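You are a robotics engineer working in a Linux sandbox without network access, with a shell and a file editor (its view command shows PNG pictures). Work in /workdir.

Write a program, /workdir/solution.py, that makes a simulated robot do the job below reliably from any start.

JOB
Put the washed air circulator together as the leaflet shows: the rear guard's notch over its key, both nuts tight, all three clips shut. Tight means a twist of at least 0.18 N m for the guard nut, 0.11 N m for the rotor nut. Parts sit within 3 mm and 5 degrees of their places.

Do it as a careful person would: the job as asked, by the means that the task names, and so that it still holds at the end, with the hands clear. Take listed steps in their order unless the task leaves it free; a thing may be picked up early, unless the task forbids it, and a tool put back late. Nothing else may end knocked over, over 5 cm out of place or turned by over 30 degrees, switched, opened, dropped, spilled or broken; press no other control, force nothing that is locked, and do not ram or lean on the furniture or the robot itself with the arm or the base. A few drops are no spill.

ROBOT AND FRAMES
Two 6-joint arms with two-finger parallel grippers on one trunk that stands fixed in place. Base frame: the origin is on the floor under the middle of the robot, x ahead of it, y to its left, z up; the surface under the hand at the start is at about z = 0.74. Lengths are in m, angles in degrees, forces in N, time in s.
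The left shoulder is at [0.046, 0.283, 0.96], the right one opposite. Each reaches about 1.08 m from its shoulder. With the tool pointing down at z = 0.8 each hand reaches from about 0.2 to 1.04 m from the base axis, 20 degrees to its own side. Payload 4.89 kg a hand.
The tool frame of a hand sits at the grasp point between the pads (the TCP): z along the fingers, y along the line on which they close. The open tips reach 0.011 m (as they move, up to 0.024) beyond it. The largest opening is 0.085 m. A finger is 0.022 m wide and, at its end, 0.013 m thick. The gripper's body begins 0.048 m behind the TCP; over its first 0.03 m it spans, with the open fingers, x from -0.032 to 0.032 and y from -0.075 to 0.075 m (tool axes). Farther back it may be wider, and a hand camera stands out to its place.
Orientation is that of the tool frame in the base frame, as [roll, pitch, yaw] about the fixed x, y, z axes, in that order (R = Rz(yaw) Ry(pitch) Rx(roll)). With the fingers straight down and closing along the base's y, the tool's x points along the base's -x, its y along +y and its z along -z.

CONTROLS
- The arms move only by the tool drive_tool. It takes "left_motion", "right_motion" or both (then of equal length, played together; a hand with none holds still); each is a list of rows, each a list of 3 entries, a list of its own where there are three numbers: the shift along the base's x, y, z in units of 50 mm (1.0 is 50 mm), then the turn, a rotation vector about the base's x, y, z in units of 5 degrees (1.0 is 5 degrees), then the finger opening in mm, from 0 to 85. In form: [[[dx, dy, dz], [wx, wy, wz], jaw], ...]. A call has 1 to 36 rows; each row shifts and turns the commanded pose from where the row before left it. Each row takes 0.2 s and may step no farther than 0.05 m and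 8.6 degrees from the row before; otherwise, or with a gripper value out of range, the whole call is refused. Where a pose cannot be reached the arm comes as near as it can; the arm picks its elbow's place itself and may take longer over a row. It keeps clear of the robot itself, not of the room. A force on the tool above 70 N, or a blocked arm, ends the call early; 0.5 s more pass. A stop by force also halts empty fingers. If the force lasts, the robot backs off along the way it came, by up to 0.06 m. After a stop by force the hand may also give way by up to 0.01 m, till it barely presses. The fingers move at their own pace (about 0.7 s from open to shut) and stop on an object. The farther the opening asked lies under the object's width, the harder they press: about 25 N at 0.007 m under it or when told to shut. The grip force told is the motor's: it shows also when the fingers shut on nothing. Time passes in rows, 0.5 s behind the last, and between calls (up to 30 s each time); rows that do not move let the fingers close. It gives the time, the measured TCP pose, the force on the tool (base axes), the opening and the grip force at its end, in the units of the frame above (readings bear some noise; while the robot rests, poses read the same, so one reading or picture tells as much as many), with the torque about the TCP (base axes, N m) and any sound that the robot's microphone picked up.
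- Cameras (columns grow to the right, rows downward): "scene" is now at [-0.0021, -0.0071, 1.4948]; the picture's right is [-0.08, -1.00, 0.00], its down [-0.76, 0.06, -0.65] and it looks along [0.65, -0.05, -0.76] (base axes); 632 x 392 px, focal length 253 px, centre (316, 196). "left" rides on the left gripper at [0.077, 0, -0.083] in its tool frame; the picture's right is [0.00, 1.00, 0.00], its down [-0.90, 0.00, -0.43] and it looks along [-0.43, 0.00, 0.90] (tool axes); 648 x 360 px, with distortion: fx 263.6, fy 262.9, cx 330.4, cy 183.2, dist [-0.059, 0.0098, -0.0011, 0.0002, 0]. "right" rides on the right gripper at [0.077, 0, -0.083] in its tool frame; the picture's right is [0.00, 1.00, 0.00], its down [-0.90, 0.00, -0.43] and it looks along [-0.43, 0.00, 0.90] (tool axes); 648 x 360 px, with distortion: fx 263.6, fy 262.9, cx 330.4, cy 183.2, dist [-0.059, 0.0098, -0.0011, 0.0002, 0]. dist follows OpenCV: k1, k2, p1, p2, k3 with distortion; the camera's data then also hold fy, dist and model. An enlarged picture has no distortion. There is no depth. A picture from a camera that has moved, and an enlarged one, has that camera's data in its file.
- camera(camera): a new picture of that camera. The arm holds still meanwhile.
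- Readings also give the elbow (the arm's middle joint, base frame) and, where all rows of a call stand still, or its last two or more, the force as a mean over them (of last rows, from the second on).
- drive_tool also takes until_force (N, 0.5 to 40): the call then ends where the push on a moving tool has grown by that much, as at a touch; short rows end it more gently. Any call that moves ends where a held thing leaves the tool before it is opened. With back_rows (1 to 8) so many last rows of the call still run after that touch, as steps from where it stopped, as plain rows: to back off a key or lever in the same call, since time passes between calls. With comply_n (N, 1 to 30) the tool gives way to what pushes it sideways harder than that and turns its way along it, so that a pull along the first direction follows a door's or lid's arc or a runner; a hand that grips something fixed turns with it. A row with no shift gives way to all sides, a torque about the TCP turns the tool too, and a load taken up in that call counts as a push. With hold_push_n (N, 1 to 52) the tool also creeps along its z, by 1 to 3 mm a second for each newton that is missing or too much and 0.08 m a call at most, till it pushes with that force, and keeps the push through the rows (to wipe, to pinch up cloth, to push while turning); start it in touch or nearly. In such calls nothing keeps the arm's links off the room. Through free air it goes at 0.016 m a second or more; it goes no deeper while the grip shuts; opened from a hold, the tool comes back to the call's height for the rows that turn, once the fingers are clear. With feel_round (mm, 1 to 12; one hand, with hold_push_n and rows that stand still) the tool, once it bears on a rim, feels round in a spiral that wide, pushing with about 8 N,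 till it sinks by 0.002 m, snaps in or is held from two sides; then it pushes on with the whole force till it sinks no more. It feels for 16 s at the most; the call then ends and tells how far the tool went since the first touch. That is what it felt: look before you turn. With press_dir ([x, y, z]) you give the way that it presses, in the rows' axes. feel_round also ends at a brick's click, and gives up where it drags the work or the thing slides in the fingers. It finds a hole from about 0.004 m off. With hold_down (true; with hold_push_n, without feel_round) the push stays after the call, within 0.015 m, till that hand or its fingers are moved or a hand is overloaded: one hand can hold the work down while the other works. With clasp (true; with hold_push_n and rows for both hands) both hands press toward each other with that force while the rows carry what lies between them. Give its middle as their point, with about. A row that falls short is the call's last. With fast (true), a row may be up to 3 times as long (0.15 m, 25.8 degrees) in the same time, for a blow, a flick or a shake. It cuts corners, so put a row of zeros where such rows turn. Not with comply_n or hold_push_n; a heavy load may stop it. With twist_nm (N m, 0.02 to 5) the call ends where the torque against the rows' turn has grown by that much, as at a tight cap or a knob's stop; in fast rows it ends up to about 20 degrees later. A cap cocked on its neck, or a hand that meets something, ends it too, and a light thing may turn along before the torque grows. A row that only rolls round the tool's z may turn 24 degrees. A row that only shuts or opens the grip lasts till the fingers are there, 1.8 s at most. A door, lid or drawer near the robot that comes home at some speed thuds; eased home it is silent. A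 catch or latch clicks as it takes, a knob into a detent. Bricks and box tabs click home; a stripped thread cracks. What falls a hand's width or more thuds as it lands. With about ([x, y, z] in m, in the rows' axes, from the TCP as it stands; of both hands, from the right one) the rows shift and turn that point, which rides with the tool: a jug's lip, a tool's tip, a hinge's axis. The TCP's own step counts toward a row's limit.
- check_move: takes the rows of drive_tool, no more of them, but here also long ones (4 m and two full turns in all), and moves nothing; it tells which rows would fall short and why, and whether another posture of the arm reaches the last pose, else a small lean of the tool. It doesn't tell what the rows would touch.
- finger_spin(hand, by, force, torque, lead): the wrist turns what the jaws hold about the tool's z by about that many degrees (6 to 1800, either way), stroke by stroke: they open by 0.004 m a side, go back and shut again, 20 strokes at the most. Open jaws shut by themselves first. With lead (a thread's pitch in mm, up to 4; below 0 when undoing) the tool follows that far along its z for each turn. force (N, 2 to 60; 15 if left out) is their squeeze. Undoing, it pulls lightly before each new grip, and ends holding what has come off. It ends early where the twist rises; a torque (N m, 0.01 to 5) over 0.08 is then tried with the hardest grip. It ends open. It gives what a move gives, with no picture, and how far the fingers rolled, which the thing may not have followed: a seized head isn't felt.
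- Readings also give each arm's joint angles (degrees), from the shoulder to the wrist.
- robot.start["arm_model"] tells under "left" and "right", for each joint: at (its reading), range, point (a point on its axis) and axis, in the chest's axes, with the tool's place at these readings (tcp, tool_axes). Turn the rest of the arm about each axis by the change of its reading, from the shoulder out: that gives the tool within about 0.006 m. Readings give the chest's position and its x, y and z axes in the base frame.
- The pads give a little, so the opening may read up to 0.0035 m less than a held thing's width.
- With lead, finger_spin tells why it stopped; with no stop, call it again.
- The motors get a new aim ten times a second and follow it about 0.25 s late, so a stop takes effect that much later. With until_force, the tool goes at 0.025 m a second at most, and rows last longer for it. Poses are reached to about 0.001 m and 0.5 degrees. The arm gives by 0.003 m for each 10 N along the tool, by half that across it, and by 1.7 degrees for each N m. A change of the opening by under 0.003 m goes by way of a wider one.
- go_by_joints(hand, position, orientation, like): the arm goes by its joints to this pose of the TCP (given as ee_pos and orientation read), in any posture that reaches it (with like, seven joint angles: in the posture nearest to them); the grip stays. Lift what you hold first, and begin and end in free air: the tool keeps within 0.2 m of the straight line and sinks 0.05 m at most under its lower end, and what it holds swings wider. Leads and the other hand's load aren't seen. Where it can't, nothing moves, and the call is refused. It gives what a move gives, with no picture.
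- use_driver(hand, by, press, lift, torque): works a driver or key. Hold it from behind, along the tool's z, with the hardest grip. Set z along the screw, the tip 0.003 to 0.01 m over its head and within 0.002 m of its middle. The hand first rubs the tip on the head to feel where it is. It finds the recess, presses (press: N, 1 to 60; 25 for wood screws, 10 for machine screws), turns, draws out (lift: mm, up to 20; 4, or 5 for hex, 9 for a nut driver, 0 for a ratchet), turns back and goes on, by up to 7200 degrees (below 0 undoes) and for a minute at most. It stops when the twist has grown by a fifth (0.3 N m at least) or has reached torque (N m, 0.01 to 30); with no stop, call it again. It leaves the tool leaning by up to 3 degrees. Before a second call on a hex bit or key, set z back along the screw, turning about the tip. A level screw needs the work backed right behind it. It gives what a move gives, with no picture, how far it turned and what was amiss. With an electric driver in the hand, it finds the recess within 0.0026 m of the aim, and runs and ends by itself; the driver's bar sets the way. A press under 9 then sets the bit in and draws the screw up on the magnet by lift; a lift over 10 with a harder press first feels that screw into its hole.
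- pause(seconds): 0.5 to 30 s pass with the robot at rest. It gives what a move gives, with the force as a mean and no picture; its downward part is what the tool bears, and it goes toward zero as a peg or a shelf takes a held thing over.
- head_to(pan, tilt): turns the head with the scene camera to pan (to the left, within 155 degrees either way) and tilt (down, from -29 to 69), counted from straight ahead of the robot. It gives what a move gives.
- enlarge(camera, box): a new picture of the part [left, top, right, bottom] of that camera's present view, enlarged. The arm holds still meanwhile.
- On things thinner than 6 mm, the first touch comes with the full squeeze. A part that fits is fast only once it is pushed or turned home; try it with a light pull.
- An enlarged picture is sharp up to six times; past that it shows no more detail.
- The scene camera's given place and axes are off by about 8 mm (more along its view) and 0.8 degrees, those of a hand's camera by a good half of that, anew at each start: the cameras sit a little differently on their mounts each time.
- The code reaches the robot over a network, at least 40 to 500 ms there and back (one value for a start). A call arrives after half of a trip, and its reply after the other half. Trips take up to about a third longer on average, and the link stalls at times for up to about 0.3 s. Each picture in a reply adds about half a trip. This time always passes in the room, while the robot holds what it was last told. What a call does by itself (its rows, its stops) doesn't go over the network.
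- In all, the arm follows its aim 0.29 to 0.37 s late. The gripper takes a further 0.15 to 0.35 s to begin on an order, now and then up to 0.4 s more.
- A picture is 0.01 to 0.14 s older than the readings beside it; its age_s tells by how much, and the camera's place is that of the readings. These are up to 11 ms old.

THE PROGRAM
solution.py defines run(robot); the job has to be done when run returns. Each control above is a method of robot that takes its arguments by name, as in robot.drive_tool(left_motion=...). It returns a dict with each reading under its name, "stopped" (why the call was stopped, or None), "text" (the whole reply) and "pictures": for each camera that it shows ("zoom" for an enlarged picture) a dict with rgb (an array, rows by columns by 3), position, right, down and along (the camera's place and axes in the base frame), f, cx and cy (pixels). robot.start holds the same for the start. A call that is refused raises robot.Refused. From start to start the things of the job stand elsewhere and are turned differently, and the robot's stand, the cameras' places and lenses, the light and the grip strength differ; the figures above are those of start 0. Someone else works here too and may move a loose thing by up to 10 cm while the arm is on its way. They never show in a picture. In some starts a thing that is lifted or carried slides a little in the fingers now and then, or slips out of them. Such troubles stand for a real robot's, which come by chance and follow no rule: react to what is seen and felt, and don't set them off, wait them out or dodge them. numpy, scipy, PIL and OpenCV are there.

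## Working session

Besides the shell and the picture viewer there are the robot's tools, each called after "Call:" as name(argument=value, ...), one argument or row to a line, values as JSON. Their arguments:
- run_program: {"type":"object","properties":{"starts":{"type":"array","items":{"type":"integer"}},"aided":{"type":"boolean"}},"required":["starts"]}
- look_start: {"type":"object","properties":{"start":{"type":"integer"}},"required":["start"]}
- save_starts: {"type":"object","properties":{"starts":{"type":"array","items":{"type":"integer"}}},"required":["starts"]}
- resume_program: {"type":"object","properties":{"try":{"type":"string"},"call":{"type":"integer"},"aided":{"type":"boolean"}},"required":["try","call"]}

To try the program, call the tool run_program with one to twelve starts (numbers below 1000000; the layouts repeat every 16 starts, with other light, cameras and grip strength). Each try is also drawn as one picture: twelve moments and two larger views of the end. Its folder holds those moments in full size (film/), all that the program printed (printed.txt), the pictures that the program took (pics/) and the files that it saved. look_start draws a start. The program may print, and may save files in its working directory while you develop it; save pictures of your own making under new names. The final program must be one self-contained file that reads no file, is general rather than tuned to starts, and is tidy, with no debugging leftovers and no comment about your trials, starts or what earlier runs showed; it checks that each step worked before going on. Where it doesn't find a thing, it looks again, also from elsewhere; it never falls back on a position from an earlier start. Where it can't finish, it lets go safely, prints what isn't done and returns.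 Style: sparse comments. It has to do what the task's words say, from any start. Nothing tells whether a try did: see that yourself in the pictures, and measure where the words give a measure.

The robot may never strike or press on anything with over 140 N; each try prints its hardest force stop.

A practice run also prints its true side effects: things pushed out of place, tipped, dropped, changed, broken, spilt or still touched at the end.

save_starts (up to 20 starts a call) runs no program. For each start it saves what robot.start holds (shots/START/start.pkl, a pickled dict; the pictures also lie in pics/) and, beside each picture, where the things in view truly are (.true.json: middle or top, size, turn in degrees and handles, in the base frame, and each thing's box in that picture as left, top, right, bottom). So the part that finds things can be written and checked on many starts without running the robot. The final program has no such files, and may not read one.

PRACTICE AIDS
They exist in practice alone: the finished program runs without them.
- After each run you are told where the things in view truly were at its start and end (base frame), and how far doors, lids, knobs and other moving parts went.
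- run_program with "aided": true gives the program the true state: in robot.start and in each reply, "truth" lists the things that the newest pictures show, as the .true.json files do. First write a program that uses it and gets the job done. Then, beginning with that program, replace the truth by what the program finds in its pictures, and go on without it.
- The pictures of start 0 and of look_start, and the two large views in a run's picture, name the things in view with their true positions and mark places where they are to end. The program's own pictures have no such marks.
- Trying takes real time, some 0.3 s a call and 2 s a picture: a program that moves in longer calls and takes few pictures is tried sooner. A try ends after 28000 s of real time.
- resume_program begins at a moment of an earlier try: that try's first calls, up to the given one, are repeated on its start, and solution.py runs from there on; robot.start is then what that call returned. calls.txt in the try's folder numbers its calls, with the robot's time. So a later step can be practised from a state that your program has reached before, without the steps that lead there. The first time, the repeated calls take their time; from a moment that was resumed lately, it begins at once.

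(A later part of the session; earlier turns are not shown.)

```bash
cd /workdir && cat src/b_vision.py
```

```text
# ---------------------------------------------------------------- cameras

def ramp(value, low, high):
    return np.clip((value - low) / (high - low), 0, 1)


def box_corners(xs, ys, zs):
    return grid(xs, ys, zs).T


def finger_hulls(gap):
    """Convex pieces of both fingers in the tool frame."""
    tip, h = fingertip(gap), gap / 2
    knuckle = box_corners((-0.014, 0.014), (h + 0.002, h + 0.024), (tip - 0.056, tip - 0.04))
    hulls = [box_corners((-0.0115, 0.0115), (h - 0.0005, h + 0.008), (tip - 0.04, tip + 0.0005)),
             box_corners((-0.008, 0.008), (h, h + 0.014), (tip - 0.045, tip - 0.003)),
             np.vstack([knuckle, box_corners((-0.02, 0.02), (0.008, 0.03), (-0.075,))]),
             box_corners((-0.008, 0.008), (h + 0.01, h + 0.04), (tip - 0.06, tip - 0.04)),
             box_corners((-0.012, 0.012), (0.045, 0.08), (-0.075, -0.04))]
    return hulls + [hull * [1, -1, 1] for hull in hulls]


class Camera:
    """A hand's camera, with the correction of its mount and the colour in which it sees the table."""

    def __init__(self, arm, picture):
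        self.arm, self.first = arm, picture
        self.fix = np.zeros(6)
        self.grey = None
        axes = Rotation.from_matrix(np.array([picture[k] for k in ("right", "down", "along")]).T).as_matrix()
        self.mount_p = arm.R.T @ (picture["position"] - arm.p)
        self.mount_R = arm.R.T @ axes

    def shoot(self):
        name = self.arm.name
        return View(self, self.arm.robot.camera(camera=name)["pictures"][name])

    def enlarge(self, points):
        """An enlarged picture that holds these points."""
        arm = self.arm
        axes = arm.R @ self.mount_R
        here = dict(self.first, position=arm.p + arm.R @ self.mount_p,
                    right=axes[:, 0], down=axes[:, 1], along=axes[:, 2])
        uv = View(self, here).project(points)
        size = np.array(self.first["rgb"].shape[1::-1])
        low = np.clip(uv.min(0), 0, size - 40)
        high = np.clip(uv.max(0), low + 40, size)
        box = [int(v) for v in (*low, *high)]
        return View(self, arm.robot.enlarge(camera=arm.name, box=box)["pictures"]["zoom"])


class View:
    """One picture with the place it was taken from."""

    def __init__(self, camera, picture):
        self.camera, self.rgb, self.gap = camera, np.asarray(picture["rgb"]), camera.arm.gap
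        self.axes = Rotation.from_matrix(np.array([picture[k] for k in ("right", "down", "along")]).T).as_matrix()
        self.position = np.array(picture["position"], float)
        self.tool_R = self.axes @ camera.mount_R.T
        self.tool_p = self.position - self.tool_R @ camera.mount_p
        self.focal = np.array([picture["f"], picture.get("fy", picture["f"])])
        self.centre = np.array([picture["cx"], picture["cy"]]) - 0.5
        self.dist = picture.get("dist")
        self.layers = {}

    def pose(self, fix=None):
        fix = self.camera.fix if fix is None else fix
        return self.position + self.axes @ fix[:3], self.axes @ turn(fix[3:])

    def project(self, points, fix=None):
        position, axes = self.pose(fix)
        q = (points - position) @ axes
        n = q[..., :2] / np.maximum(q[..., 2:], 0.005)
        if self.dist is not None:
            k1, k2, p1, p2, k3 = self.dist
            x, y = n[..., 0], n[..., 1]
            r = np.minimum(x * x + y * y, 3.0)
            n = n * (1 + r * (k1 + r * (k2 + r * k3)))[..., None]
            n = n + (r < 3.0)[..., None] * np.stack([2 * p1 * x * y + p2 * (r + 2 * x * x),
                                                     p1 * (r + 2 * y * y) + 2 * p2 * x * y], -1)
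        return self.centre + self.focal * n

    def covered(self, hulls):
        """Mask of the pixels that these convex bodies hide."""
        mask = np.zeros(self.rgb.shape[:2], np.uint8)
        position, axes = self.pose()
        for hull in hulls:
            ends = hull[:, None] + (hull[None] - hull[:, None]) * np.linspace(0, 0.5, 4)[:, None, None, None]
            points = ends.reshape(-1, 3) if len(hull) <= 16 else hull
            points = points[(points - position) @ axes[:, 2] > 0.01]
            if len(points) > 2:
                uv = np.clip(self.project(points), -5000, 5000).astype(np.int32)
                cv2.fillConvexPoly(mask, cv2.convexHull(uv), 1)
        return mask

    def hide(self, hulls):
        self.layers["open"] = self.layer("open") * (1 - self.covered(hulls))
        return self

    def layer(self, name):
        if name not in self.layers:
            self.layers[name] = self._layer(name).astype(np.float32)
        return self.layers[name]

    def _layer(self, name):
        if name == "open":
            return 1 - self.covered([self.tool_p + h @ self.tool_R.T for h in finger_hulls(self.gap)])
        if name == "colour":
            grey = self.camera.grey
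            return cv2.GaussianBlur(self.rgb.astype(np.float32), (0, 0), 0.6) / grey
        if name.startswith("not "):
            return 1 - self.layer(name[4:])
        red, green, blue = self.layer("colour").transpose(2, 0, 1)
        light = (red + green + blue) / 3
        if name == "light":
            return light
        if name == "shade":
            return np.log(light + 0.1) * -0.7
        if name == "green":
            return green - red
        if name == "red":
            return (red - blue) / (light + 0.3)
        if name == "cream":
            return 3 * np.minimum(self.layer("red"), 0.3 - self.layer("red")).clip(-0.1, 0.12) + 0.4 * light
        cool, warm = (green - red) / (light + 0.1), (red - blue) / (light + 0.1)
        if name == "teal":
            return ramp(cool, 0.12, 0.25)
        if name == "orange":
            return ramp(warm, 0.35, 0.55)
        if name == "white":
            return ramp(light, 1.08, 1.3) * ramp(warm, 0.45, 0.3) * ramp(cool, 0.25, 0.12)
        if name == "dark":
            return ramp(light, 0.85, 0.55) * ramp(np.hypot(cool, warm), 0.25, 0.15)
        return ramp(np.hypot(cool, warm), 0.13, 0.07) * ramp(light, 0.45, 0.6) * ramp(light, 1.45, 1.25)

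    def sample(self, image, uv):
        """Values at these pixels; NaN outside the picture."""
        if isinstance(image, str):
            image = self.layer(image)
        flat = uv.reshape(-1, 2)
        values = ndimage.map_coordinates(image, [flat[:, 1], flat[:, 0]], order=1, cval=np.nan)
        return values.reshape(uv.shape[:-1])

    def seen(self, name, points):
        """Values of a layer at these points; NaN where the fingers or the frame hide them."""
        uv = self.project(points)
        return np.where(self.sample("open", uv) > 0.99, self.sample(name, uv), np.nan)


# ---------------------------------------------------------------- searching the table

def disc(inner, outer, z):
    points = grid(*[np.arange(-outer, outer + 1e-6, max(outer / 40, 0.001))] * 2, [z]).T
    reach = norm(points[:, :2])
    return points[(reach >= inner) & (reach <= outer)]


class Chart:
    """What several views show together on level planes over the table."""

    def __init__(self, views, hidden=(), cell=0.004, centre=(0.8, 0.0), half=(0.64, 0.8)):
        self.views, self.cell = views, cell
        xs, ys = (c + np.arange(-h, h, cell) for c, h in zip(centre, half))
        self.xy = np.stack(np.meshgrid(xs, ys, indexing="ij"), -1)
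        self.open = [v.layer("open") * (1 - v.covered(hidden)) for v in views]
        self.planes, self.maps = {}, {}

    def plane(self, name, z):
        """The mean of a layer on the plane z above the table, and where some view sees that plane."""
        z = round(z, 3)
        if z not in self.maps:
            points = np.dstack([self.xy, np.full(self.xy.shape[:2], TABLE + z)])
            uvs = [v.project(points).astype(np.float32) for v in self.views]
            weights = [cv2.remap(free, uv, None, cv2.INTER_LINEAR) for free, uv in zip(self.open, uvs)]
            self.maps[z] = uvs, weights
        if (name, z) not in self.planes:
            uvs, weights = self.maps[z]
            total = sum(w * cv2.remap(v.layer(name), uv, None, cv2.INTER_LINEAR)
                        for v, uv, w in zip(self.views, uvs, weights))
            cover = sum(weights)
            self.planes[name, z] = total / np.maximum(cover, 1), np.minimum(cover, 1)
        return self.planes[name, z]

    def score(self, template, yaw=0.0):
        """For each place, how well the template's patches (layer, points, floor, full) show there."""
        score = 1.0
        for name, points, floor, full in template:
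            cells = np.round((points @ spin(yaw).T)[:, :2] / self.cell).astype(int)
            half = abs(cells).max()
            kernel = np.zeros((2 * half + 1,) * 2, np.float32)
            np.add.at(kernel, tuple((cells + half).T), 1 / len(cells))
            value, cover = (cv2.filter2D(m, -1, kernel, borderType=cv2.BORDER_CONSTANT)
                            for m in self.plane(name, points[0, 2]))
            score = score * (floor + (1 - floor) * np.clip(value / np.maximum(cover, 0.5) / full, 0, 1))
        return score

    def peaks(self, score, count=3, apart=0.04):
        """The best places as (score, point on the table)."""
        score, found = cv2.GaussianBlur(score, (0, 0), 1), []
        for _ in range(count):
            cell = np.unravel_index(score.argmax(), score.shape)
            near = norm(self.xy - self.xy[cell]) < apart
            top = near & (score >= 0.9 * score[cell])
            found.append((score[cell], np.append(self.xy[top].mean(0), TABLE)))
            score[near] = 0
        return found


# ---------------------------------------------------------------- fitting outlines

class Edge:
    """An outline of a part. Of each sample's alternatives the outermost shows; the layer falls across it."""

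    def __init__(self, points, outward, layer, reach=1.0, weight=1.0, either_way=False):
        self.points, self.outward = points, outward
        self.along, self.round = np.cross(UP, outward), True
        self.layer, self.reach, self.weight, self.either_way = layer, reach, weight, either_way


def ring(profile, layer, inner=False, samples=72, **kwargs):
    out = radial(np.arange(samples) * 360.0 / samples)
    points = np.stack([r * out + z * UP for r, z in profile], 1)
    return Edge(points, -out if inner else out, layer, **kwargs)


def strip(corners, layer, turns=(0,), spacing=0.003, thick=0.0, **kwargs):
    """Straight edges through corners that run anticlockwise round the part, repeated at these turns."""
    corners, points, along = np.array(corners, float), [], []
    for a, b in zip(corners, corners[1:]):
        n = max(1, round(norm(b - a) / spacing))
        points.append(a + np.outer((np.arange(n) + 0.5) / n, b - a))
        along.append(np.tile(unit(b - a), (n, 1)))
    points, along = (np.vstack([np.vstack(v) @ spin(t).T for t in turns]) for v in (points, along))
    edge = Edge(np.stack([points, points + thick * UP], 1), unit(np.cross(along, UP)), layer, **kwargs)
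    edge.along, edge.round = along, False
    return edge


def silhouette(view, edge, p, R, fix=None):
    """The edge's samples as the view shows them: model points, pixels, normals and pixels per metre."""
    points = p + edge.points @ R.T
    uv = view.project(points, fix)
    along = unit(view.project(points[:, 0] + 1e-4 * edge.along @ R.T, fix) - uv[:, 0])
    normal = along[:, ::-1] * [1, -1]
    normal *= np.sign(dot(view.project(points[:, 0] + 1e-4 * edge.outward @ R.T, fix) - uv[:, 0], normal))[:, None]
    index = np.arange(len(uv)), dot(uv, normal[:, None]).argmax(1)
    scale = view.focal[0] / np.maximum((points[index] - view.position) @ view.axes[:, 2], 0.02)
    return edge.points[index], uv[index], normal, scale


def sweep(view, edges, p, R, places, axes, blur=0.0005):
    """Of these poses near (p, R), the one at which the outlines show best."""
    total = np.zeros(len(places))
    for edge in edges:
        own, _, normal, scale = silhouette(view, edge, p, R)
        sigma = max(1.0, blur * np.median(scale))
        smooth = cv2.GaussianBlur(view.layer(edge.layer), (0, 0), sigma)
        smooth[cv2.erode(view.layer("open"), np.ones((5, 5))) < 1] = np.nan
        uv = view.project(places[:, None] + own @ axes.swapaxes(-1, -2))
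        fall = view.sample(smooth, uv - sigma * normal) - view.sample(smooth, uv + sigma * normal)
        fall = np.nan_to_num(abs(fall) if edge.either_way else fall)
        total += edge.weight * np.tanh(fall / 0.12).sum(1)
    best = total.argmax()
    return places[best], axes[best]


def trace(view, edge, p, R, reach, fix=None):
    """Seeks the edge near its expected place: model points, found pixels, normals per metre, and found flags."""
    own, uv, normal, scale = silhouette(view, edge, p, R, fix)
    along = normal[:, ::-1] * [1, -1]
    span = max(2.5, min(reach, edge.reach) * np.median(scale))
    blur = max(1.0, span / 8)
    offsets = np.arange(-span - 2 * blur, span + 2 * blur, 0.5)
    line = uv[:, None] + normal[:, None] * offsets[:, None]
    values = sum(view.sample(edge.layer, line + s * along[:, None]) for s in (-1.5, 0, 1.5)) / 3
    values[~(view.sample("open", line) > 0.99)] = np.nan
    fall = -ndimage.gaussian_filter1d(values, 2 * blur, axis=1, order=1, truncate=2.0) * 5 * blur
    visible = ~np.isnan(fall[:, len(offsets) // 2])
    fall = np.nan_to_num(abs(fall) if edge.either_way else fall, nan=9.0)
    peak = (fall[:, 1:-1] >= fall[:, :-2]) & (fall[:, 1:-1] >= fall[:, 2:]) & (fall[:, 1:-1] < 9)
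    rank = np.where(peak & (abs(offsets[1:-1]) <= span), fall[:, 1:-1] * (1 - 0.4 * (offsets[1:-1] / span) ** 2), 0)
    i, j = np.arange(len(uv)), rank.argmax(1) + 1
    before, top, after = fall[i, j - 1], fall[i, j], fall[i, j + 1]
    shift = offsets[j] + 0.25 * (before - after) / np.minimum(before - 2 * top + after, -1e-9)
    found = rank.max(1) > 0.05
    return own[visible], (uv + normal * shift[:, None])[visible], (normal / scale[:, None])[visible], found[visible]


ON_TABLE = np.array([0.02, 0.02, 1e-5, 1e-4, 1e-4, 0.3])
LEVEL = np.array([0.01, 0.01, 0.01, 1e-4, 1e-4, 0.3])
LOOSE = np.array([0.01, 0.01, 0.01, 0.2, 0.2, 0.3])
MOUNT_DOUBT = np.array([0.004, 0.004, 0.006, 0.008, 0.008, 0.008])


def fit(views, edges, p, R, doubt=ON_TABLE, reach=0.008, finest=0.0012, frame=np.eye(3), calibrate=False):
    """Fits a part's pose, and on request the camera's mount, to its outlines.

    Returns the pose, the share of each edge that was found where expected, and the mount's correction.
    """
    x = np.zeros(12)
    x[6:] = views[0].camera.fix
    spread = np.r_[doubt, MOUNT_DOUBT]
    free = np.arange(12 if calibrate else 6)

    def state(x, edge=None):
        turning = x[3:6] * [1, 1, not (edge and edge.round)]
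        return p + frame @ x[:3], turn(frame @ turning) @ R, x[6:] if calibrate else None

    def miss_of(x, view, edge, own, uv, normal, _):
        q, A, fix = state(x, edge)
        return dot(view.project(q + own @ A.T, fix) - uv, normal)

    def misses(x, traces):
        return [miss_of(x, *traced) for traced in traces]

    for window in [w for w in (0.016, 0.008, 0.008, 0.004, 0.003, 0.002, 0.0012, 0.0012) if finest <= w <= reach]:
        traces = [(v, e, *trace(v, e, *state(x, e)[:2], window, state(x)[2])) for v in views for e in edges]
        weight = np.concatenate([e.weight * found * (1.0 if window <= e.reach else 0.1)
                                 for _, e, _, _, _, found in traces])
        for _ in range(4):
            miss = np.concatenate(misses(x, traces))
            slope = np.stack([(np.concatenate(misses(x + 1e-6 * np.eye(12)[k], traces)) - miss) / 1e-6
                              for k in free], 1)
            w = weight / (1 + (miss / (0.25 * window)) ** 2) / 0.001 ** 2
            normal = slope.T @ (w[:, None] * slope) + np.diag(spread[free] ** -2.0)
            x[free] -= np.linalg.solve(normal, slope.T @ (w * miss) + x[free] / spread[free] ** 2)
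    hits = [(t[1], t[5] & (abs(m) < 0.0007)) for t, m in zip(traces, misses(x, traces))]
    shares = [sum(h.sum() for f, h in hits if f is e) / max(sum(len(h) for f, h in hits if f is e), 12) for e in edges]
    return *state(x)[:2], np.array(shares), x[6:]
```

```bash
cd /workdir && cat src/c_arm.py
```

```text
# ---------------------------------------------------------------- arms

def finger_balls(gap):
    tip, half = fingertip(gap), gap / 2
    balls = [(x, half + 0.0065, tip - z, 0.007) for x in (-0.005, 0.005) for z in (0.007, 0.018, 0.03)]
    balls += [(0.0, half + 0.014, tip - 0.045, 0.016), (0.0, half / 2 + 0.025, tip - 0.06, 0.018)]
    return np.array(balls + [(x, -y, z, r) for x, y, z, r in balls])


HAND_BALLS = np.array(
    [(x, y, -0.066, 0.02) for x in (-0.014, 0.014) for y in (-0.055, -0.025, 0.0, 0.025, 0.055)]
    + [(0.0, 0.0, -z, 0.043) for z in (0.1, 0.135, 0.17, 0.21, 0.26)]
    + [(0.082, 0.0, -0.094, 0.03), (0.055, 0.0, -0.125, 0.025)])


class Arm:
    """One arm: readings, reach, clearance and guarded moves."""

    def __init__(self, robot, name, room):
        self.robot, self.name, self.room = robot, name, room
        self.side = 1 if name == "left" else -1
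        start = robot.start
        self.base = np.add(start["chest position"], start["arm_model"][name]["point"][0])
        self.load = None
        self.read(start)
        self.aim = self.p, self.R
        self.jaw = min(85.0, 1000 * self.gap)
        self.camera = Camera(self, start["pictures"][name])

    def read(self, reply):
        self.p = np.array(reply[self.name + "_ee_pos"], float)
        self.R = Rotation.from_euler("xyz", reply[self.name + "_orientation"], degrees=True).as_matrix()
        self.gap = reply[self.name + "_finger_gap"]
        self.force = np.array(reply.get(self.name + "_mean force", reply[self.name + "_force"]), float)
        self.stopped = reply["stopped"]
        if self.load:
            p, R = self.load.in_hand
            self.load.p, self.load.R = self.p + self.R @ p, self.R @ R
        return reply

    def take(self, part):
        """From here on the part's pose follows the hand."""
        self.load = part
        part.in_hand = self.R.T @ (part.p - self.p), self.R.T @ part.R

    def leave(self):
        self.load.in_hand = None
        self.load = None

    def holding(self, p, R):
        """The tool's pose that gives the load this pose."""
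        own_p, own_R = self.load.in_hand
        axes = R @ own_R.T
        return p - axes @ own_p, axes

    def heading(self, point):
        d = point - self.base
        return bearing(d) + self.side * np.degrees(np.arcsin(np.clip(0.1333 / norm(d[..., :2]), -1, 1)))

    def posture(self, p, R):
        """Spare reach, wrist roll, and balls (centres, radii) round the forearm and wrist."""
        z = R[..., 2]
        wrist = p - 0.242 * z
        heading = self.heading(wrist)
        ahead, out = radial(heading), self.side * radial(heading + 90.0)
        link = unit(np.cross(z, out * self.side))
        knuckle = wrist - 0.0997 * link
        end = knuckle + 0.1333 * out
        span = end - self.base
        length = norm(span)
        rise = np.arctan2(span[..., 2], dot(span, ahead))
        rise = rise + np.arccos(np.clip((length ** 2 + 0.425 ** 2 - 0.392 ** 2) / (0.85 * length), -1, 1))
        elbow = self.base + 0.425 * (ahead * np.cos(rise)[..., None] + UP * np.sin(rise)[..., None])
        roll = np.degrees(np.arctan2(dot(np.cross(link, R[..., 0]), z), -dot(link, R[..., 0])))
        balls = [end + (elbow - end) * t for t in np.linspace(0, 0.9, 7)]
        balls += [end + 0.025 * out, end - 0.06 * out, knuckle - 0.025 * link, knuckle + 0.04 * link]
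        return 0.817 - length, roll, np.stack(balls, -2), np.full(len(balls), 0.048)

    def clearance(self, p, R, gap=None, touching=(), with_load=True):
        """Least distance to the room. Fingers and load may touch the table and the things named."""
        _, _, centres, radii = self.posture(p, R)

        def placed(balls):
            return p[..., None, :] + np.einsum("...ij,nj->...ni", R, balls[:, :3])

        skip = [self.load] if self.load else []
        least = self.room.clearance(np.concatenate([centres, placed(HAND_BALLS)], -2),
                                    np.r_[radii, HAND_BALLS[:, 3]], skip)
        front = finger_balls(self.gap if gap is None else gap)
        if self.load and with_load:
            front = np.vstack([front, self.load.balls_in_hand()])
        near = self.room.clearance(placed(front), front[:, 3], skip + list(touching), table=not touching)
        return np.minimum(least, near)

    def cost(self, p, R, need=0.004, **kwargs):
        """How awkward these poses are; infinite where out of reach or too near to something."""
        spare, roll, _, _ = self.posture(p, R)
        room = self.clearance(p, R, **kwargs)
        cost = 1500 * np.maximum(0.03 - spare, 0) + 800 * np.maximum(0.025 - room, 0)
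        cost = cost + 0.02 * abs(roll) + 0.5 * np.maximum(abs(roll) - 150, 0)
        return np.where((spare > 0.004) & (abs(roll) < 168) & (room > need), cost, np.inf)

    def _angles(self, p, R):
        """Lean as a rotation vector, and yaw unwrapped to suit the wrist's roll."""
        lean = tipping(-R[:, 2])
        yaw = bearing(-(turn(-lean) @ R)[:, 0])
        about = self.heading(p - 0.242 * R[:, 2]) + self.posture(p, R)[1]
        return lean, about + wrap(yaw - about)

    def line(self, start, goal, step=0.04, ease=False):
        (p0, R0), (p1, R1) = start, goal
        (lean0, yaw0), (lean1, yaw1) = self._angles(p0, R0), self._angles(p1, R1)
        swing = abs(yaw1 - yaw0) + np.degrees(norm(lean1 - lean0))
        rows = max(norm(p1 - p0) / step, swing / 8.0, 1e-3)
        n = int(np.ceil(rows * (1.3 if ease and rows > 1 else 1.0)))
        t = np.arange(1, n + 1) / n
        if ease:
            t = t - 0.28 * np.sin(2 * np.pi * t) / (2 * np.pi)
        axes = turn(lean0 + np.outer(t, lean1 - lean0)) @ spin(yaw0 + t * (yaw1 - yaw0)) @ TOOL_DOWN
        return p0 + np.outer(t, p1 - p0), axes

    def _rows(self, points, axes):
        shifts = np.diff(np.vstack([self.aim[0], points]), axis=0) / 0.05
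        before = np.concatenate([self.aim[1][None], axes[:-1]])
        turns = Rotation.from_matrix(axes @ before.transpose(0, 2, 1)).as_rotvec(degrees=True) / 5
        return [[s.tolist(), w.tolist(), self.jaw] for s, w in zip(shifts, turns)]

    def still(self, rows):
        return [[[0, 0, 0], [0, 0, 0], self.jaw]] * rows

    def drive(self, rows, **options):
        for i in range(0, len(rows), 36):
            self.read(self.robot.drive_tool(**{self.name + "_motion": rows[i:i + 36]}, **options))
            if self.stopped:
                self.aim = self.p, self.R
                break
        return not self.stopped

    def follow(self, points, axes, settle=0, **options):
        """Rows count from the commanded pose, about which the measured one scatters."""
        done = self.drive(self._rows(points, axes) + self.still(settle), **options)
        trust = 0.15 if done and norm(self.p - points[-1]) < 0.007 and angle_between(self.R, axes[-1]) < 3 else 1.0
        off = Rotation.from_matrix(self.R @ axes[-1].T).as_rotvec()
        self.aim = points[-1] + trust * (self.p - points[-1]), turn(trust * off) @ axes[-1]
        return done

    def move(self, p, R=None, step=0.03, settle=0, **options):
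        """Straight move; False if something stopped it."""
        goal = (np.array(p, float), self.aim[1] if R is None else R)
        return self.follow(*self.line(self.aim, goal, step, not options), settle, **options)

    def feel_in(self):
        self.drive(self.still(3), hold_push_n=6, feel_round=3, press_dir=[0, 0, -1])
        self.aim = self.p, self.R

    def spin(self, **options):
        """True if the twist rose to the torque asked for."""
        self.read(self.robot.finger_spin(hand=self.name, **options))
        self.aim = self.p, self.R
        return "rose to the torque" in (self.stopped or "")

    def holds(self):
        return self.gap > self.load.width - 0.004

    def feel(self):
        self.drive(self.still(5))
        return self.force

    def grip(self, jaw):
        self.jaw = float(jaw)
        self.drive(self.still(1))

    def _raised(self, p, R, height):
        via = np.array([p[0], p[1], max(p[2], height)])
        while self.posture(via, R)[0] < 0.01 and norm(via - self.base) > 0.4:
            via = via - 0.005 * radial(bearing(via - self.base))
        return via if via[2] > p[2] else p, R

    def _advance(self, start, goal, need):
        """The last clear pose within reach on the straight way from start; the goal itself if all is clear."""
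        points, axes = self.line(start, goal, 0.012)
        spare, roll, _, _ = self.posture(points, axes)
        least = min(0.002, self.posture(*self.aim)[0] - 0.001)
        good = np.cumprod((spare > least) & (abs(roll) < 173) & (self.clearance(points, axes) >= need)).sum()
        return goal if good == len(points) else (points[good - 1], axes[good - 1]) if good else start

    def _is_clear(self, way, need):
        return all(self._advance(a, b, need) is b for a, b in zip(way, way[1:]))

    def _plain_ways(self, start, goal):
        yield [start, goal]
        for back in (0.0, 0.08):
            ends = [(p - back * R[:, 2], R) for p, R in (start, goal)]
            for height in np.arange(TABLE + 0.1, TABLE + 0.52, 0.04):
                way = [start, ends[0], *(self._raised(*end, height) for end in ends), ends[1], goal]
                yield [start] + [b for a, b in zip(way, way[1:]) if b is goal or norm(b[0] - a[0]) > 1e-6]

    def _winding_ways(self, start, goal, need):
        """Ways through two random trees that grow from both ends."""
        random = np.random.default_rng(0)
        trees = [[start]], [[goal]]
        for i in range(240):
            tree = trees[i % 2]
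            branch = tree[random.integers(len(tree))]
            aim = branch[-1][0] + random.normal(0.04 * UP, 0.06), turn(random.normal(0, 0.15, 3)) @ branch[0][1]
            tip = self._advance(branch[-1], aim, need)
            if norm(tip[0] - branch[-1][0]) > 0.01:
                tree.append(branch + [tip])
                other = max(trees[1 - i % 2], key=lambda b: 2 * b[-1][0][2] - norm(b[-1][0] - tip[0]))
                if self._is_clear([tip, other[-1]], need):
                    way = tree[-1] + other[::-1]
                    yield self._shortened(way[::-1] if i % 2 else way, need)

    def _shortened(self, way, need):
        if len(way) < 3:
            return way
        far = next((k for k in range(len(way) - 1, 1, -1) if self._is_clear([way[0], way[k]], need)), 1)
        return way[:1] + self._shortened(way[far:], need)

    def route(self, p, R):
        """Poses along a way to this pose that keeps clear of the room."""
        start, goal = self.aim, (p, R)
        ends = min(self.clearance(*start), self.clearance(*goal)) - 0.002
        for need in sorted({min(ends, margin) for margin in (0.02, 0.012, 0.007)}, reverse=True):
            for way in itertools.chain(self._plain_ways(start, goal), self._winding_ways(start, goal, need)):
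                if self._is_clear(way, need):
                    return way
        raise Trouble(f"there is no clear way for the {self.name} arm")

    def travel(self, p, R, jaw=None, settle=1):
        if jaw is not None:
            self.jaw = float(jaw)
        way = self.route(np.array(p, float), R)
        step = 0.025 if self.load else 0.045
        points, axes = map(np.concatenate, zip(*(self.line(a, b, step, True) for a, b in zip(way, way[1:]))))
        if not self.follow(points, axes, settle):
            raise Trouble(f"the {self.name} arm was stopped: {self.stopped}")

    def park(self):
        p = self.base + [0.36, 0.0, TABLE + 0.44 - self.base[2]]
        if norm(self.p - p) > 0.02:
            self.travel(p, tool_axes(0.0), jaw=85, settle=0)

    def sight(self, target, spot, yaws=range(-150, 151, 30), leans=range(0, 56, 5), ways=(-60, -30, 0, 30, 60)):
        """Cheapest pose that brings the target to this spot of the tool frame, with its cost."""
        yaw, lean, toward = grid(yaws, leans, ways)
        heading = self.heading(target)
        R = tool_axes(heading + yaw, lean, heading + toward)
        p = target - R @ spot
        cost = self.cost(p, R, need=0.015) + lean + 0.01 * abs(toward) + 0.04 * angle_between(R, self.R)
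        best = cost.argmin()
        return cost[best], p[best], R[best]
```

```bash
cd /workdir && cat src/d_parts.py
```

```text
# ---------------------------------------------------------------- the things on the table

GUARD_SEAT = 0.105
SHAFT_TOP = 0.169
CLIP_TURNS = (0, 120, 240)
BLADE = np.array([(18.1, -32.0, 3.6), (24.6, -41.7, 3.3), (36.5, -50.3, 3.7), (51.4, -48.2, 4.8), (64.9, -34.5, 6.7),
                  (70.3, -21.5, 8.9), (73.2, -6.9, 11.1), (69.7, 10.2, 13.7), (59.8, 17.4, 14.6),
                  (46.1, 13.9, 14.8), (27.3, 5.0, 14.9)]) / 1000


def sector(radii, bearings, z):
    r, a = grid(radii, bearings)
    return r[:, None] * radial(a) + z * UP


def thrice(points):
    return np.vstack([points @ spin(t).T for t in CLIP_TURNS])


class Thing:
    """A thing's pose (the middle of its underside) and its shape as upright cylinders (x, y, radius, low, high)."""
    name = ""
    solids = ()
    edges = ()
    template = ()
    marks = ()
    proof = ()

    def __init__(self):
        self.p, self.R = None, np.eye(3)
        self.in_hand = None
        solids = np.array(self.solids)
        self.radius, self.height = (norm(solids[:, :2]) + solids[:, 2]).max(), solids[:, 4].max()

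    @property
    def yaw(self):
        return yaw_of(self.R)

    @contextlib.contextmanager
    def imagined_at(self, p, R):
        kept, self.p, self.R = (self.p, self.R), p, R
        yield
        self.p, self.R = kept

    def distance(self, points):
        q = ((points - self.p) @ self.R)[..., None, :]
        solids = np.array(self.solids)
        side = norm(q[..., :2] - solids[:, :2]) - solids[:, 2]
        above = np.maximum(solids[:, 3] - q[..., 2], q[..., 2] - solids[:, 4])
        outside = np.hypot(np.maximum(side, 0), np.maximum(above, 0))
        return (outside + np.minimum(np.maximum(side, above), 0)).min(-1)

    def hulls(self, margin=0.0):
        out = radial(np.arange(0, 360, 20.0))
        return [self.p + np.vstack([(x, y, z) + (r + margin) * out for z in (low, high)]) @ self.R.T
                for x, y, r, low, high in self.solids]

    def balls_in_hand(self):
        p, R = self.in_hand
        balls = []
        for x, y, r, low, high in self.solids:
            size = min(r, (high - low) / 2)
            rim = (r - size) * radial(np.arange(0, 360, 24.0 if r > 0.04 else 90.0)) + (x, y, (low + high) / 2)
            balls.append(np.c_[p + rim @ R.T, np.full(len(rim), size)])
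        return np.vstack(balls)

    def outline(self, margin=0.008):
        return np.vstack(self.hulls(margin) + [h + margin * UP for h in self.hulls()])

    def find_turn(self, views, swing=180.0):
        """Turns the model, by swing at most, to where its marks show best."""
        if not self.marks:
            return
        turns = spin(np.arange(-swing, swing + 0.1, 1.5))
        total = 0
        for weight, layer, points in self.marks:
            places = self.p + points @ (self.R @ turns).swapaxes(1, 2)
            values = np.hstack([view.seen(layer, places) for view in views])
            seen = np.maximum(np.isfinite(values).sum(1), 0.3 * values.shape[1])
            total = total + weight * np.nansum(values, 1) / seen
        self.R = self.R @ turns[ndimage.gaussian_filter1d(total, 1.5).argmax()]

    def gauge(self, view, play, doubt, frame=np.eye(3), pivot=None, swing=15.0):
        """Refines the pose from a close view; False, with the pose unchanged, if the thing isn't there.

        play gives how far the thing may have shifted along the frame's axes and turned about them at the pivot.
        """
        p, R = self.p, self.R
        pivot = p if pivot is None else pivot
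        steps = [0.001] * 3 + [0.0015 / self.radius] * 3
        moves = grid(*[step * np.arange(-round(x / step), round(x / step) + 1) for x, step in zip(play, steps)]).T
        turns = turn(moves[:, 3:] @ frame.T)
        swept = sweep(view, self.edges, p, R, pivot + moves[:, :3] @ frame.T + turns @ (p - pivot), turns @ R)
        for (self.p, self.R), reach in ((swept, 0.004), ((p, R), 0.016)):
            self.find_turn([view], swing)
            self.p, self.R, shares, _ = fit([view], self.edges, self.p, self.R, doubt, reach, frame=frame)
            if shares[:len(self.proof)] @ self.proof >= 1:
                return True
        self.p, self.R = p, R
        return False


class Part(Thing):
    """A thing to be mounted. Heights are those of its underside above the table."""
    width = grip_low = entry = rest = seat = 0.0
    home = None
    turns = np.arange(0.0, 360.0, 10.0)
    fan_doubt = LOOSE
    hold_play = (0.006, 0, 0.01, 0, 0.25, 0)
    hold_doubt = np.array([0.005, 0.001, 0.005, 0.01, 0.05, 0.05])

    @property
    def jaw(self):
        return 1000 * self.width + 18

    def grips(self):
        """Tool poses in the part's frame, and how much each is disliked."""
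        lean, yaw = grid(range(0, 51, 5), (0, 180))
        R = tool_axes(yaw, lean, 0.0)
        shift, angle = np.minimum(0.0004 * lean, 0.006), np.radians(lean)
        tip = np.c_[shift * np.cos(angle), 0 * lean, self.grip_low + 0.011 * np.sin(angle)]
        return tip - fingertip(self.width) * R[..., 2], R, lean


class Motor(Thing):
    """Its x axis points to the key."""
    name = "motor"
    solids = [(0, 0, 0.075, 0, 0.02), (0, 0, 0.05, 0, 0.106), (0, 0, 0.014, 0.106, SHAFT_TOP)]
    boss = [(0.0139, 0.1061), (0.0135, 0.1227)]
    edges = [ring([(0.0739, 0.002), (0.075, 0.0132)], "green"), ring(boss, "not green"),
             ring([(0.007, 0.128)], "light", samples=36, reach=0.002)]
    proof = (1.0, 1.0)
    key = strip([(0.0148, -0.0026, 0.1055), (0.019, -0.0026, 0.1055), (0.019, 0.0026, 0.1055),
                 (0.0148, 0.0026, 0.1055)], "red", spacing=0.0008, thick=0.002, reach=0.003)
    template = [("teal", disc(0, 0.07, 0.012), 0, 1), ("teal", disc(0.02, 0.036, 0.105), 0, 1),
                ("not teal", disc(0.085, 0.11, 0.0), 0, 1)]
    spot = np.array([0.0, 0.0, 0.16])

    def find_key(self, views):
        turns = spin(np.arange(0.0, 360.0, 1.5))
        places = self.p + sector((0.0155, 0.017, 0.0185), (-7, -3.5, 0, 3.5, 7), 0.1065) @ turns.swapaxes(1, 2)
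        R = turns[sum(np.nansum(view.seen("orange", places), 1) for view in views).argmax()]
        facing = [v for v in views if abs(wrap(bearing(v.position - self.p) - yaw_of(R))) < 115]
        if not facing:
            return False
        _, self.R, shares, _ = fit(facing, [self.key], self.p, R, ON_TABLE * [0.005, 0.005, 1, 1, 1, 1], 0.003)
        return shares[0] > 0.4


class RearGuard(Part):
    """Its x axis points to the notch and to one clip."""
    name = "rear guard"
    solids = [(0, 0, 0.092, 0.014, 0.042), (0, 0, 0.066, 0, 0.014), (-0.092, 0, 0.022, 0.03, 0.04)]
    solids += [(*0.106 * radial(t)[:2], 0.015, 0.032, 0.048) for t in CLIP_TURNS]
    rim = [ring([(0.0913, 0.0343), (0.0918, 0.0423)], "light"),
           ring([(0.0861, 0.0355), (0.0856, 0.0391), (0.089, 0.042)], "light", inner=True, reach=0.003, weight=0.5)]
    plate = [ring([(0.0392, 0.0025), (0.0398, 0.0039)], "light"),
             ring([(0.0166, 0.002), (0.0145, 0.0038)], "light", inner=True, samples=48, reach=0.004)]
    clips = [strip([(a, y, 0.0355), (b, y, 0.0355)], "shade", CLIP_TURNS, 0.0012, 0.0025, reach=0.004)
             for a, b, y in ((0.101, 0.11, -0.0075), (0.11, 0.101, 0.0075))]
    edges = rim + plate + clips
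    template = [("white", disc(0.018, 0.038, 0.003), 0, 0.9), ("white", disc(0.084, 0.092, 0.04), 0.1, 0.5),
                ("not white", disc(0.048, 0.075, 0.02), 0, 0.8), ("plain", disc(0.1, 0.115, 0.02), 0.1, 0.7)]
    marks = [(2, "dark", thrice(sector((0.1, 0.103, 0.108, 0.114), (-3, 0, 3), 0.038))),
             (-2, "dark", thrice(sector((0.1, 0.103, 0.108, 0.114), (-10, -8, 8, 10), 0.038))),
             (1, "teal", sector((0.104, 0.106, 0.108), np.arange(172, 189, 2), 0.035)),
             (-1, "teal", sector((0.097, 0.1, 0.114, 0.117), np.arange(174, 187, 2), 0.035)),
             (-1, "white", sector((0.0165, 0.018), (-6, 0, 6), 0.002))]
    on_motor = [("white", disc(0.084, 0.092, 0.146), 0, 0.5), ("teal", disc(0.05, 0.07, 0.012), 0, 0.5),
                ("not white", disc(0.1, 0.115, 0.146), 0.1, 0.8)]
    spot = np.array([0.01, 0.0, 0.21])
    proof = (1.2, 0.5)
    width, entry, rest, seat = 0.0065, 0.125, GUARD_SEAT, GUARD_SEAT
    turns = np.zeros(1)
    hold_play = (0, 0, 0.004, 0.3, 0.12, 0)
    hold_doubt = LOOSE

    def grips(self):
        """The rim is pinched between the clips and the handle, with the fingers along the basket's wall."""
        at, flip = grid([a for a in range(0, 360, 6) if abs(wrap(a, 120)) >= 24 and abs(a - 180) >= 30], (90, -90))
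        R = tool_axes(at + flip, 18.0, at + 180)
        return 0.088 * radial(at) + 0.0385 * UP - 0.006 * R[..., 2], R, 0.2 * (60 - abs(wrap(at, 120)))

    def follow_clips(self, view, swing):
        self.find_turn([view], swing)
        self.R = fit([view], self.clips, self.p, self.R, ON_TABLE * [0.005, 0.005, 1, 1, 1, 1], 0.003)[1]

    def hook_light(self, view, angle):
        """How light the front guard's flange is at this clip, compared with beside it; a shut hook is dark."""
        hook, beside = (view.seen("light", self.p + sector((0.0885, 0.089), np.add(angle, turns), 0.049) @ self.R.T)
                        for turns in ((-2, -1, 0, 1, 2), (-10, -9, -8, 8, 9, 10)))
        if np.isnan(hook).mean() > 0.5 or np.isnan(beside).all():
            raise Trouble("a clip is hidden")
        return np.nanmedian(hook) / np.nanmedian(beside)


class GuardNut(Part):
    name = "guard nut"
    solids = [(0, 0, 0.0235, 0, 0.015)]
    edges = [ring([(0.0227, 0.015)], "shade", either_way=True),
             ring([(0.01455, 0.015)], "shade", inner=True, either_way=True),
             ring([(0.0231, 0.0), (0.0229, 0.015)], "shade", weight=0.5)]
    template = [("dark", disc(0, 0.021, 0.008), 0, 0.8), ("not dark", disc(0.032, 0.045, 0.0), 0, 1),
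                ("plain", disc(0.032, 0.05, 0.0), 0, 0.9)]
    spot = np.array([0.0, 0.0, 0.1])
    proof = (0.7, 1.0)
    width, grip_low = 0.045, 0.0045
    pitch, twist = 1.5, 0.21
    fan_doubt = LEVEL
    entry, rest, seat = 0.125, 0.1165, 0.1085


class Rotor(Part):
    name = "rotor"
    solids = [(0, 0, 0.073, 0, 0.016), (0, 0, 0.018, 0, 0.028)]
    edges = [strip(BLADE, "red", CLIP_TURNS),
             ring([(0.0044, 0.028)], "light", inner=True, samples=24, reach=0.003, weight=2)]
    template = [("orange", disc(0, 0.022, 0.018), 0, 0.9), ("orange", disc(0.035, 0.068, 0.01), 0, 0.5),
                ("not orange", disc(0.08, 0.1, 0.01), 0, 1), ("plain", disc(0.08, 0.1, 0.0), 0.2, 0.8)]
    marks = [(1, "orange", thrice(sector((0.035, 0.05, 0.06), np.arange(-52, 13, 4), 0.01))),
             (-1, "orange", thrice(sector((0.035, 0.05, 0.06), np.arange(22, 57, 4), 0.01)))]
    spot = np.array([0.0, 0.0, 0.12])
    proof = (1.8,)
    width, grip_low = 0.0352, 0.017
    entry, rest, seat = SHAFT_TOP, 0.128, 0.128


class RotorNut(Part):
    name = "rotor nut"
    solids = [(0, 0, 0.0145, 0, 0.021)]
    edges = [ring([(0.014, 0.0003), (0.0138, 0.0171), (0.0116, 0.0206)], "cream")]
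    template = [("white", disc(0, 0.012, 0.016), 0, 0.7), ("not white", disc(0.022, 0.034, 0.016), 0, 1),
                ("plain", disc(0.025, 0.042, 0.0), 0, 0.9)]
    spot = np.array([0.0, 0.0, 0.1])
    proof = (1.5,)
    width, grip_low = 0.0275, 0.006
    pitch, twist = 1.25, 0.15
    fan_doubt = LEVEL
    hold_play = (0.006, 0, 0.01, 0, 0, 0)
    hold_doubt = LEVEL
    entry, rest, seat = SHAFT_TOP, 0.1638, 0.156


class FrontGuard(Part):
    name = "front guard"
    solids = [(0, 0, 0.092, 0, 0.022), (0, 0, 0.078, 0.02, 0.044), (0, 0, 0.022, 0.044, 0.059)]
    edges = [ring([(0.0904, 0.005), (0.0917, 0.0111)], "light", reach=0.004),
             ring([(0.0219, 0.0443), (0.0216, 0.0562), (0.0194, 0.059)], "green")]
    template = [("teal", disc(0, 0.018, 0.056), 0, 0.8), ("not teal", disc(0.032, 0.06, 0.05), 0, 1),
                ("white", disc(0.082, 0.091, 0.012), 0.1, 0.5), ("not white", disc(0.1, 0.115, 0.01), 0.1, 0.8)]
    spot = np.array([0.005, 0.0, 0.16])
    proof = (1.0, 1.0)
    width, grip_low = 0.0424, 0.047
    entry, rest, seat = 0.147, 0.1413, 0.1413


def on_board(across, up):
    """Points of the leaflet's leaning face."""
    x, v = grid(across, up)
    return np.c_[x, 0.505 * v, 0.863 * v]


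class Leaflet(Thing):
    """Its origin is the middle of its lower front edge; y points to its back."""
    name = "leaflet"
    solids = [(0, 0.1, 0.235, 0, 0.265)]
    home = None
    corners = np.vstack([box_corners((-0.21, 0.21), (0, 0.193), (0,)),
                         box_corners((-0.21, 0.21), (0.155, 0.193), (0.265,))])
    edges = [strip(on_board((-0.21, 0.21), (0.002,)), "light", spacing=0.01),
             strip(on_board((0.21,), (0.002, 0.3)), "light", spacing=0.01),
             strip(on_board((-0.21,), (0.3, 0.002)), "light", spacing=0.01)]
    across = np.arange(-0.2, 0.201, 0.02)
    template = [("white", on_board(across, (0.012,)), 0, 0.7),
                ("white", on_board(across, (0.135,)), 0.2, 0.6),
                ("plain", box_corners(across, (-0.015, -0.03), (0,)), 0, 0.8),
                ("not white", box_corners((-0.235, -0.25), (0, 0.015), (0.01,)), 0.2, 1),
                ("not white", box_corners((0.235, 0.25), (0, 0.015), (0.01,)), 0.2, 1),
                ("teal", on_board((-0.17, -0.157, -0.144), (0.166,)), 0.2, 0.6),
                ("teal", on_board((0.03, 0.045, 0.06), (0.038,)), 0.2, 0.6)]

    def distance(self, points):
        x, y, z = np.moveaxis((points - self.p) @ self.R, -1, 0)
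        section = np.max([0.505 * z - 0.863 * y, -y, y - 0.193, z - 0.265], 0)
        end = abs(x) - 0.21
        return np.hypot(np.maximum(section, 0), np.maximum(end, 0)) + np.minimum(np.maximum(section, end), 0)

    def hulls(self, margin=0.0):
        grown = self.corners + margin * np.sign(self.corners - [0, 0.1, 0]) * [1, 0.3, 1]
        return [self.p + grown @ self.R.T]

    def locate(self, views):
        chart = Chart(views, cell=0.01)
        score, yaw = max((chart.score(self.template, yaw).max(), yaw) for yaw in range(0, 360, 4))
        if score < 0.12:
            return False
        _, p = chart.peaks(chart.score(self.template, yaw), 1)[0]
        self.p, self.R = fit(views, self.edges, p, spin(yaw), reach=0.016, finest=0.004)[:2]
        return True

    def grips(self):
        """Tool poses that pinch the middle of the top edge."""
        R = self.R @ tool_axes(np.array([0.0, 180.0]), 30.0, -90.0)
        return np.tile(self.p + self.R @ [0.0, 0.147, 0.252], (2, 1)), R


class Room:
    """The table and what is known to stand on it."""

    def __init__(self):
        self.things = []

    def placed(self, skip=()):
        return [t for t in self.things if t.p is not None and t.in_hand is None and t not in skip]

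    def clearance(self, centres, radii, skip=(), table=True):
        distance = centres[..., 2] - TABLE if table else np.ones(centres.shape[:-1])
        for thing in self.placed(skip):
            distance = np.minimum(distance, thing.distance(centres))
        return (distance - radii).min(-1)


def table_colour(views, centre):
    """The commonest colour on the table round this point."""
    pixels = []
    for view in views:
        uv = view.project(centre + disc(0.09, 0.15, -centre[2] + TABLE)[::5])
        column, row = uv[view.sample("open", uv) > 0.99].astype(int).T
        pixels.append(view.rgb[row, column])
    pixels = np.vstack(pixels).astype(float)
    colour = np.median(pixels, 0)
    for _ in range(4):
        colour = np.median(pixels[norm(pixels / colour - 1) <= np.percentile(norm(pixels / colour - 1), 60)], 0)
    return colour.astype(np.float32)
```

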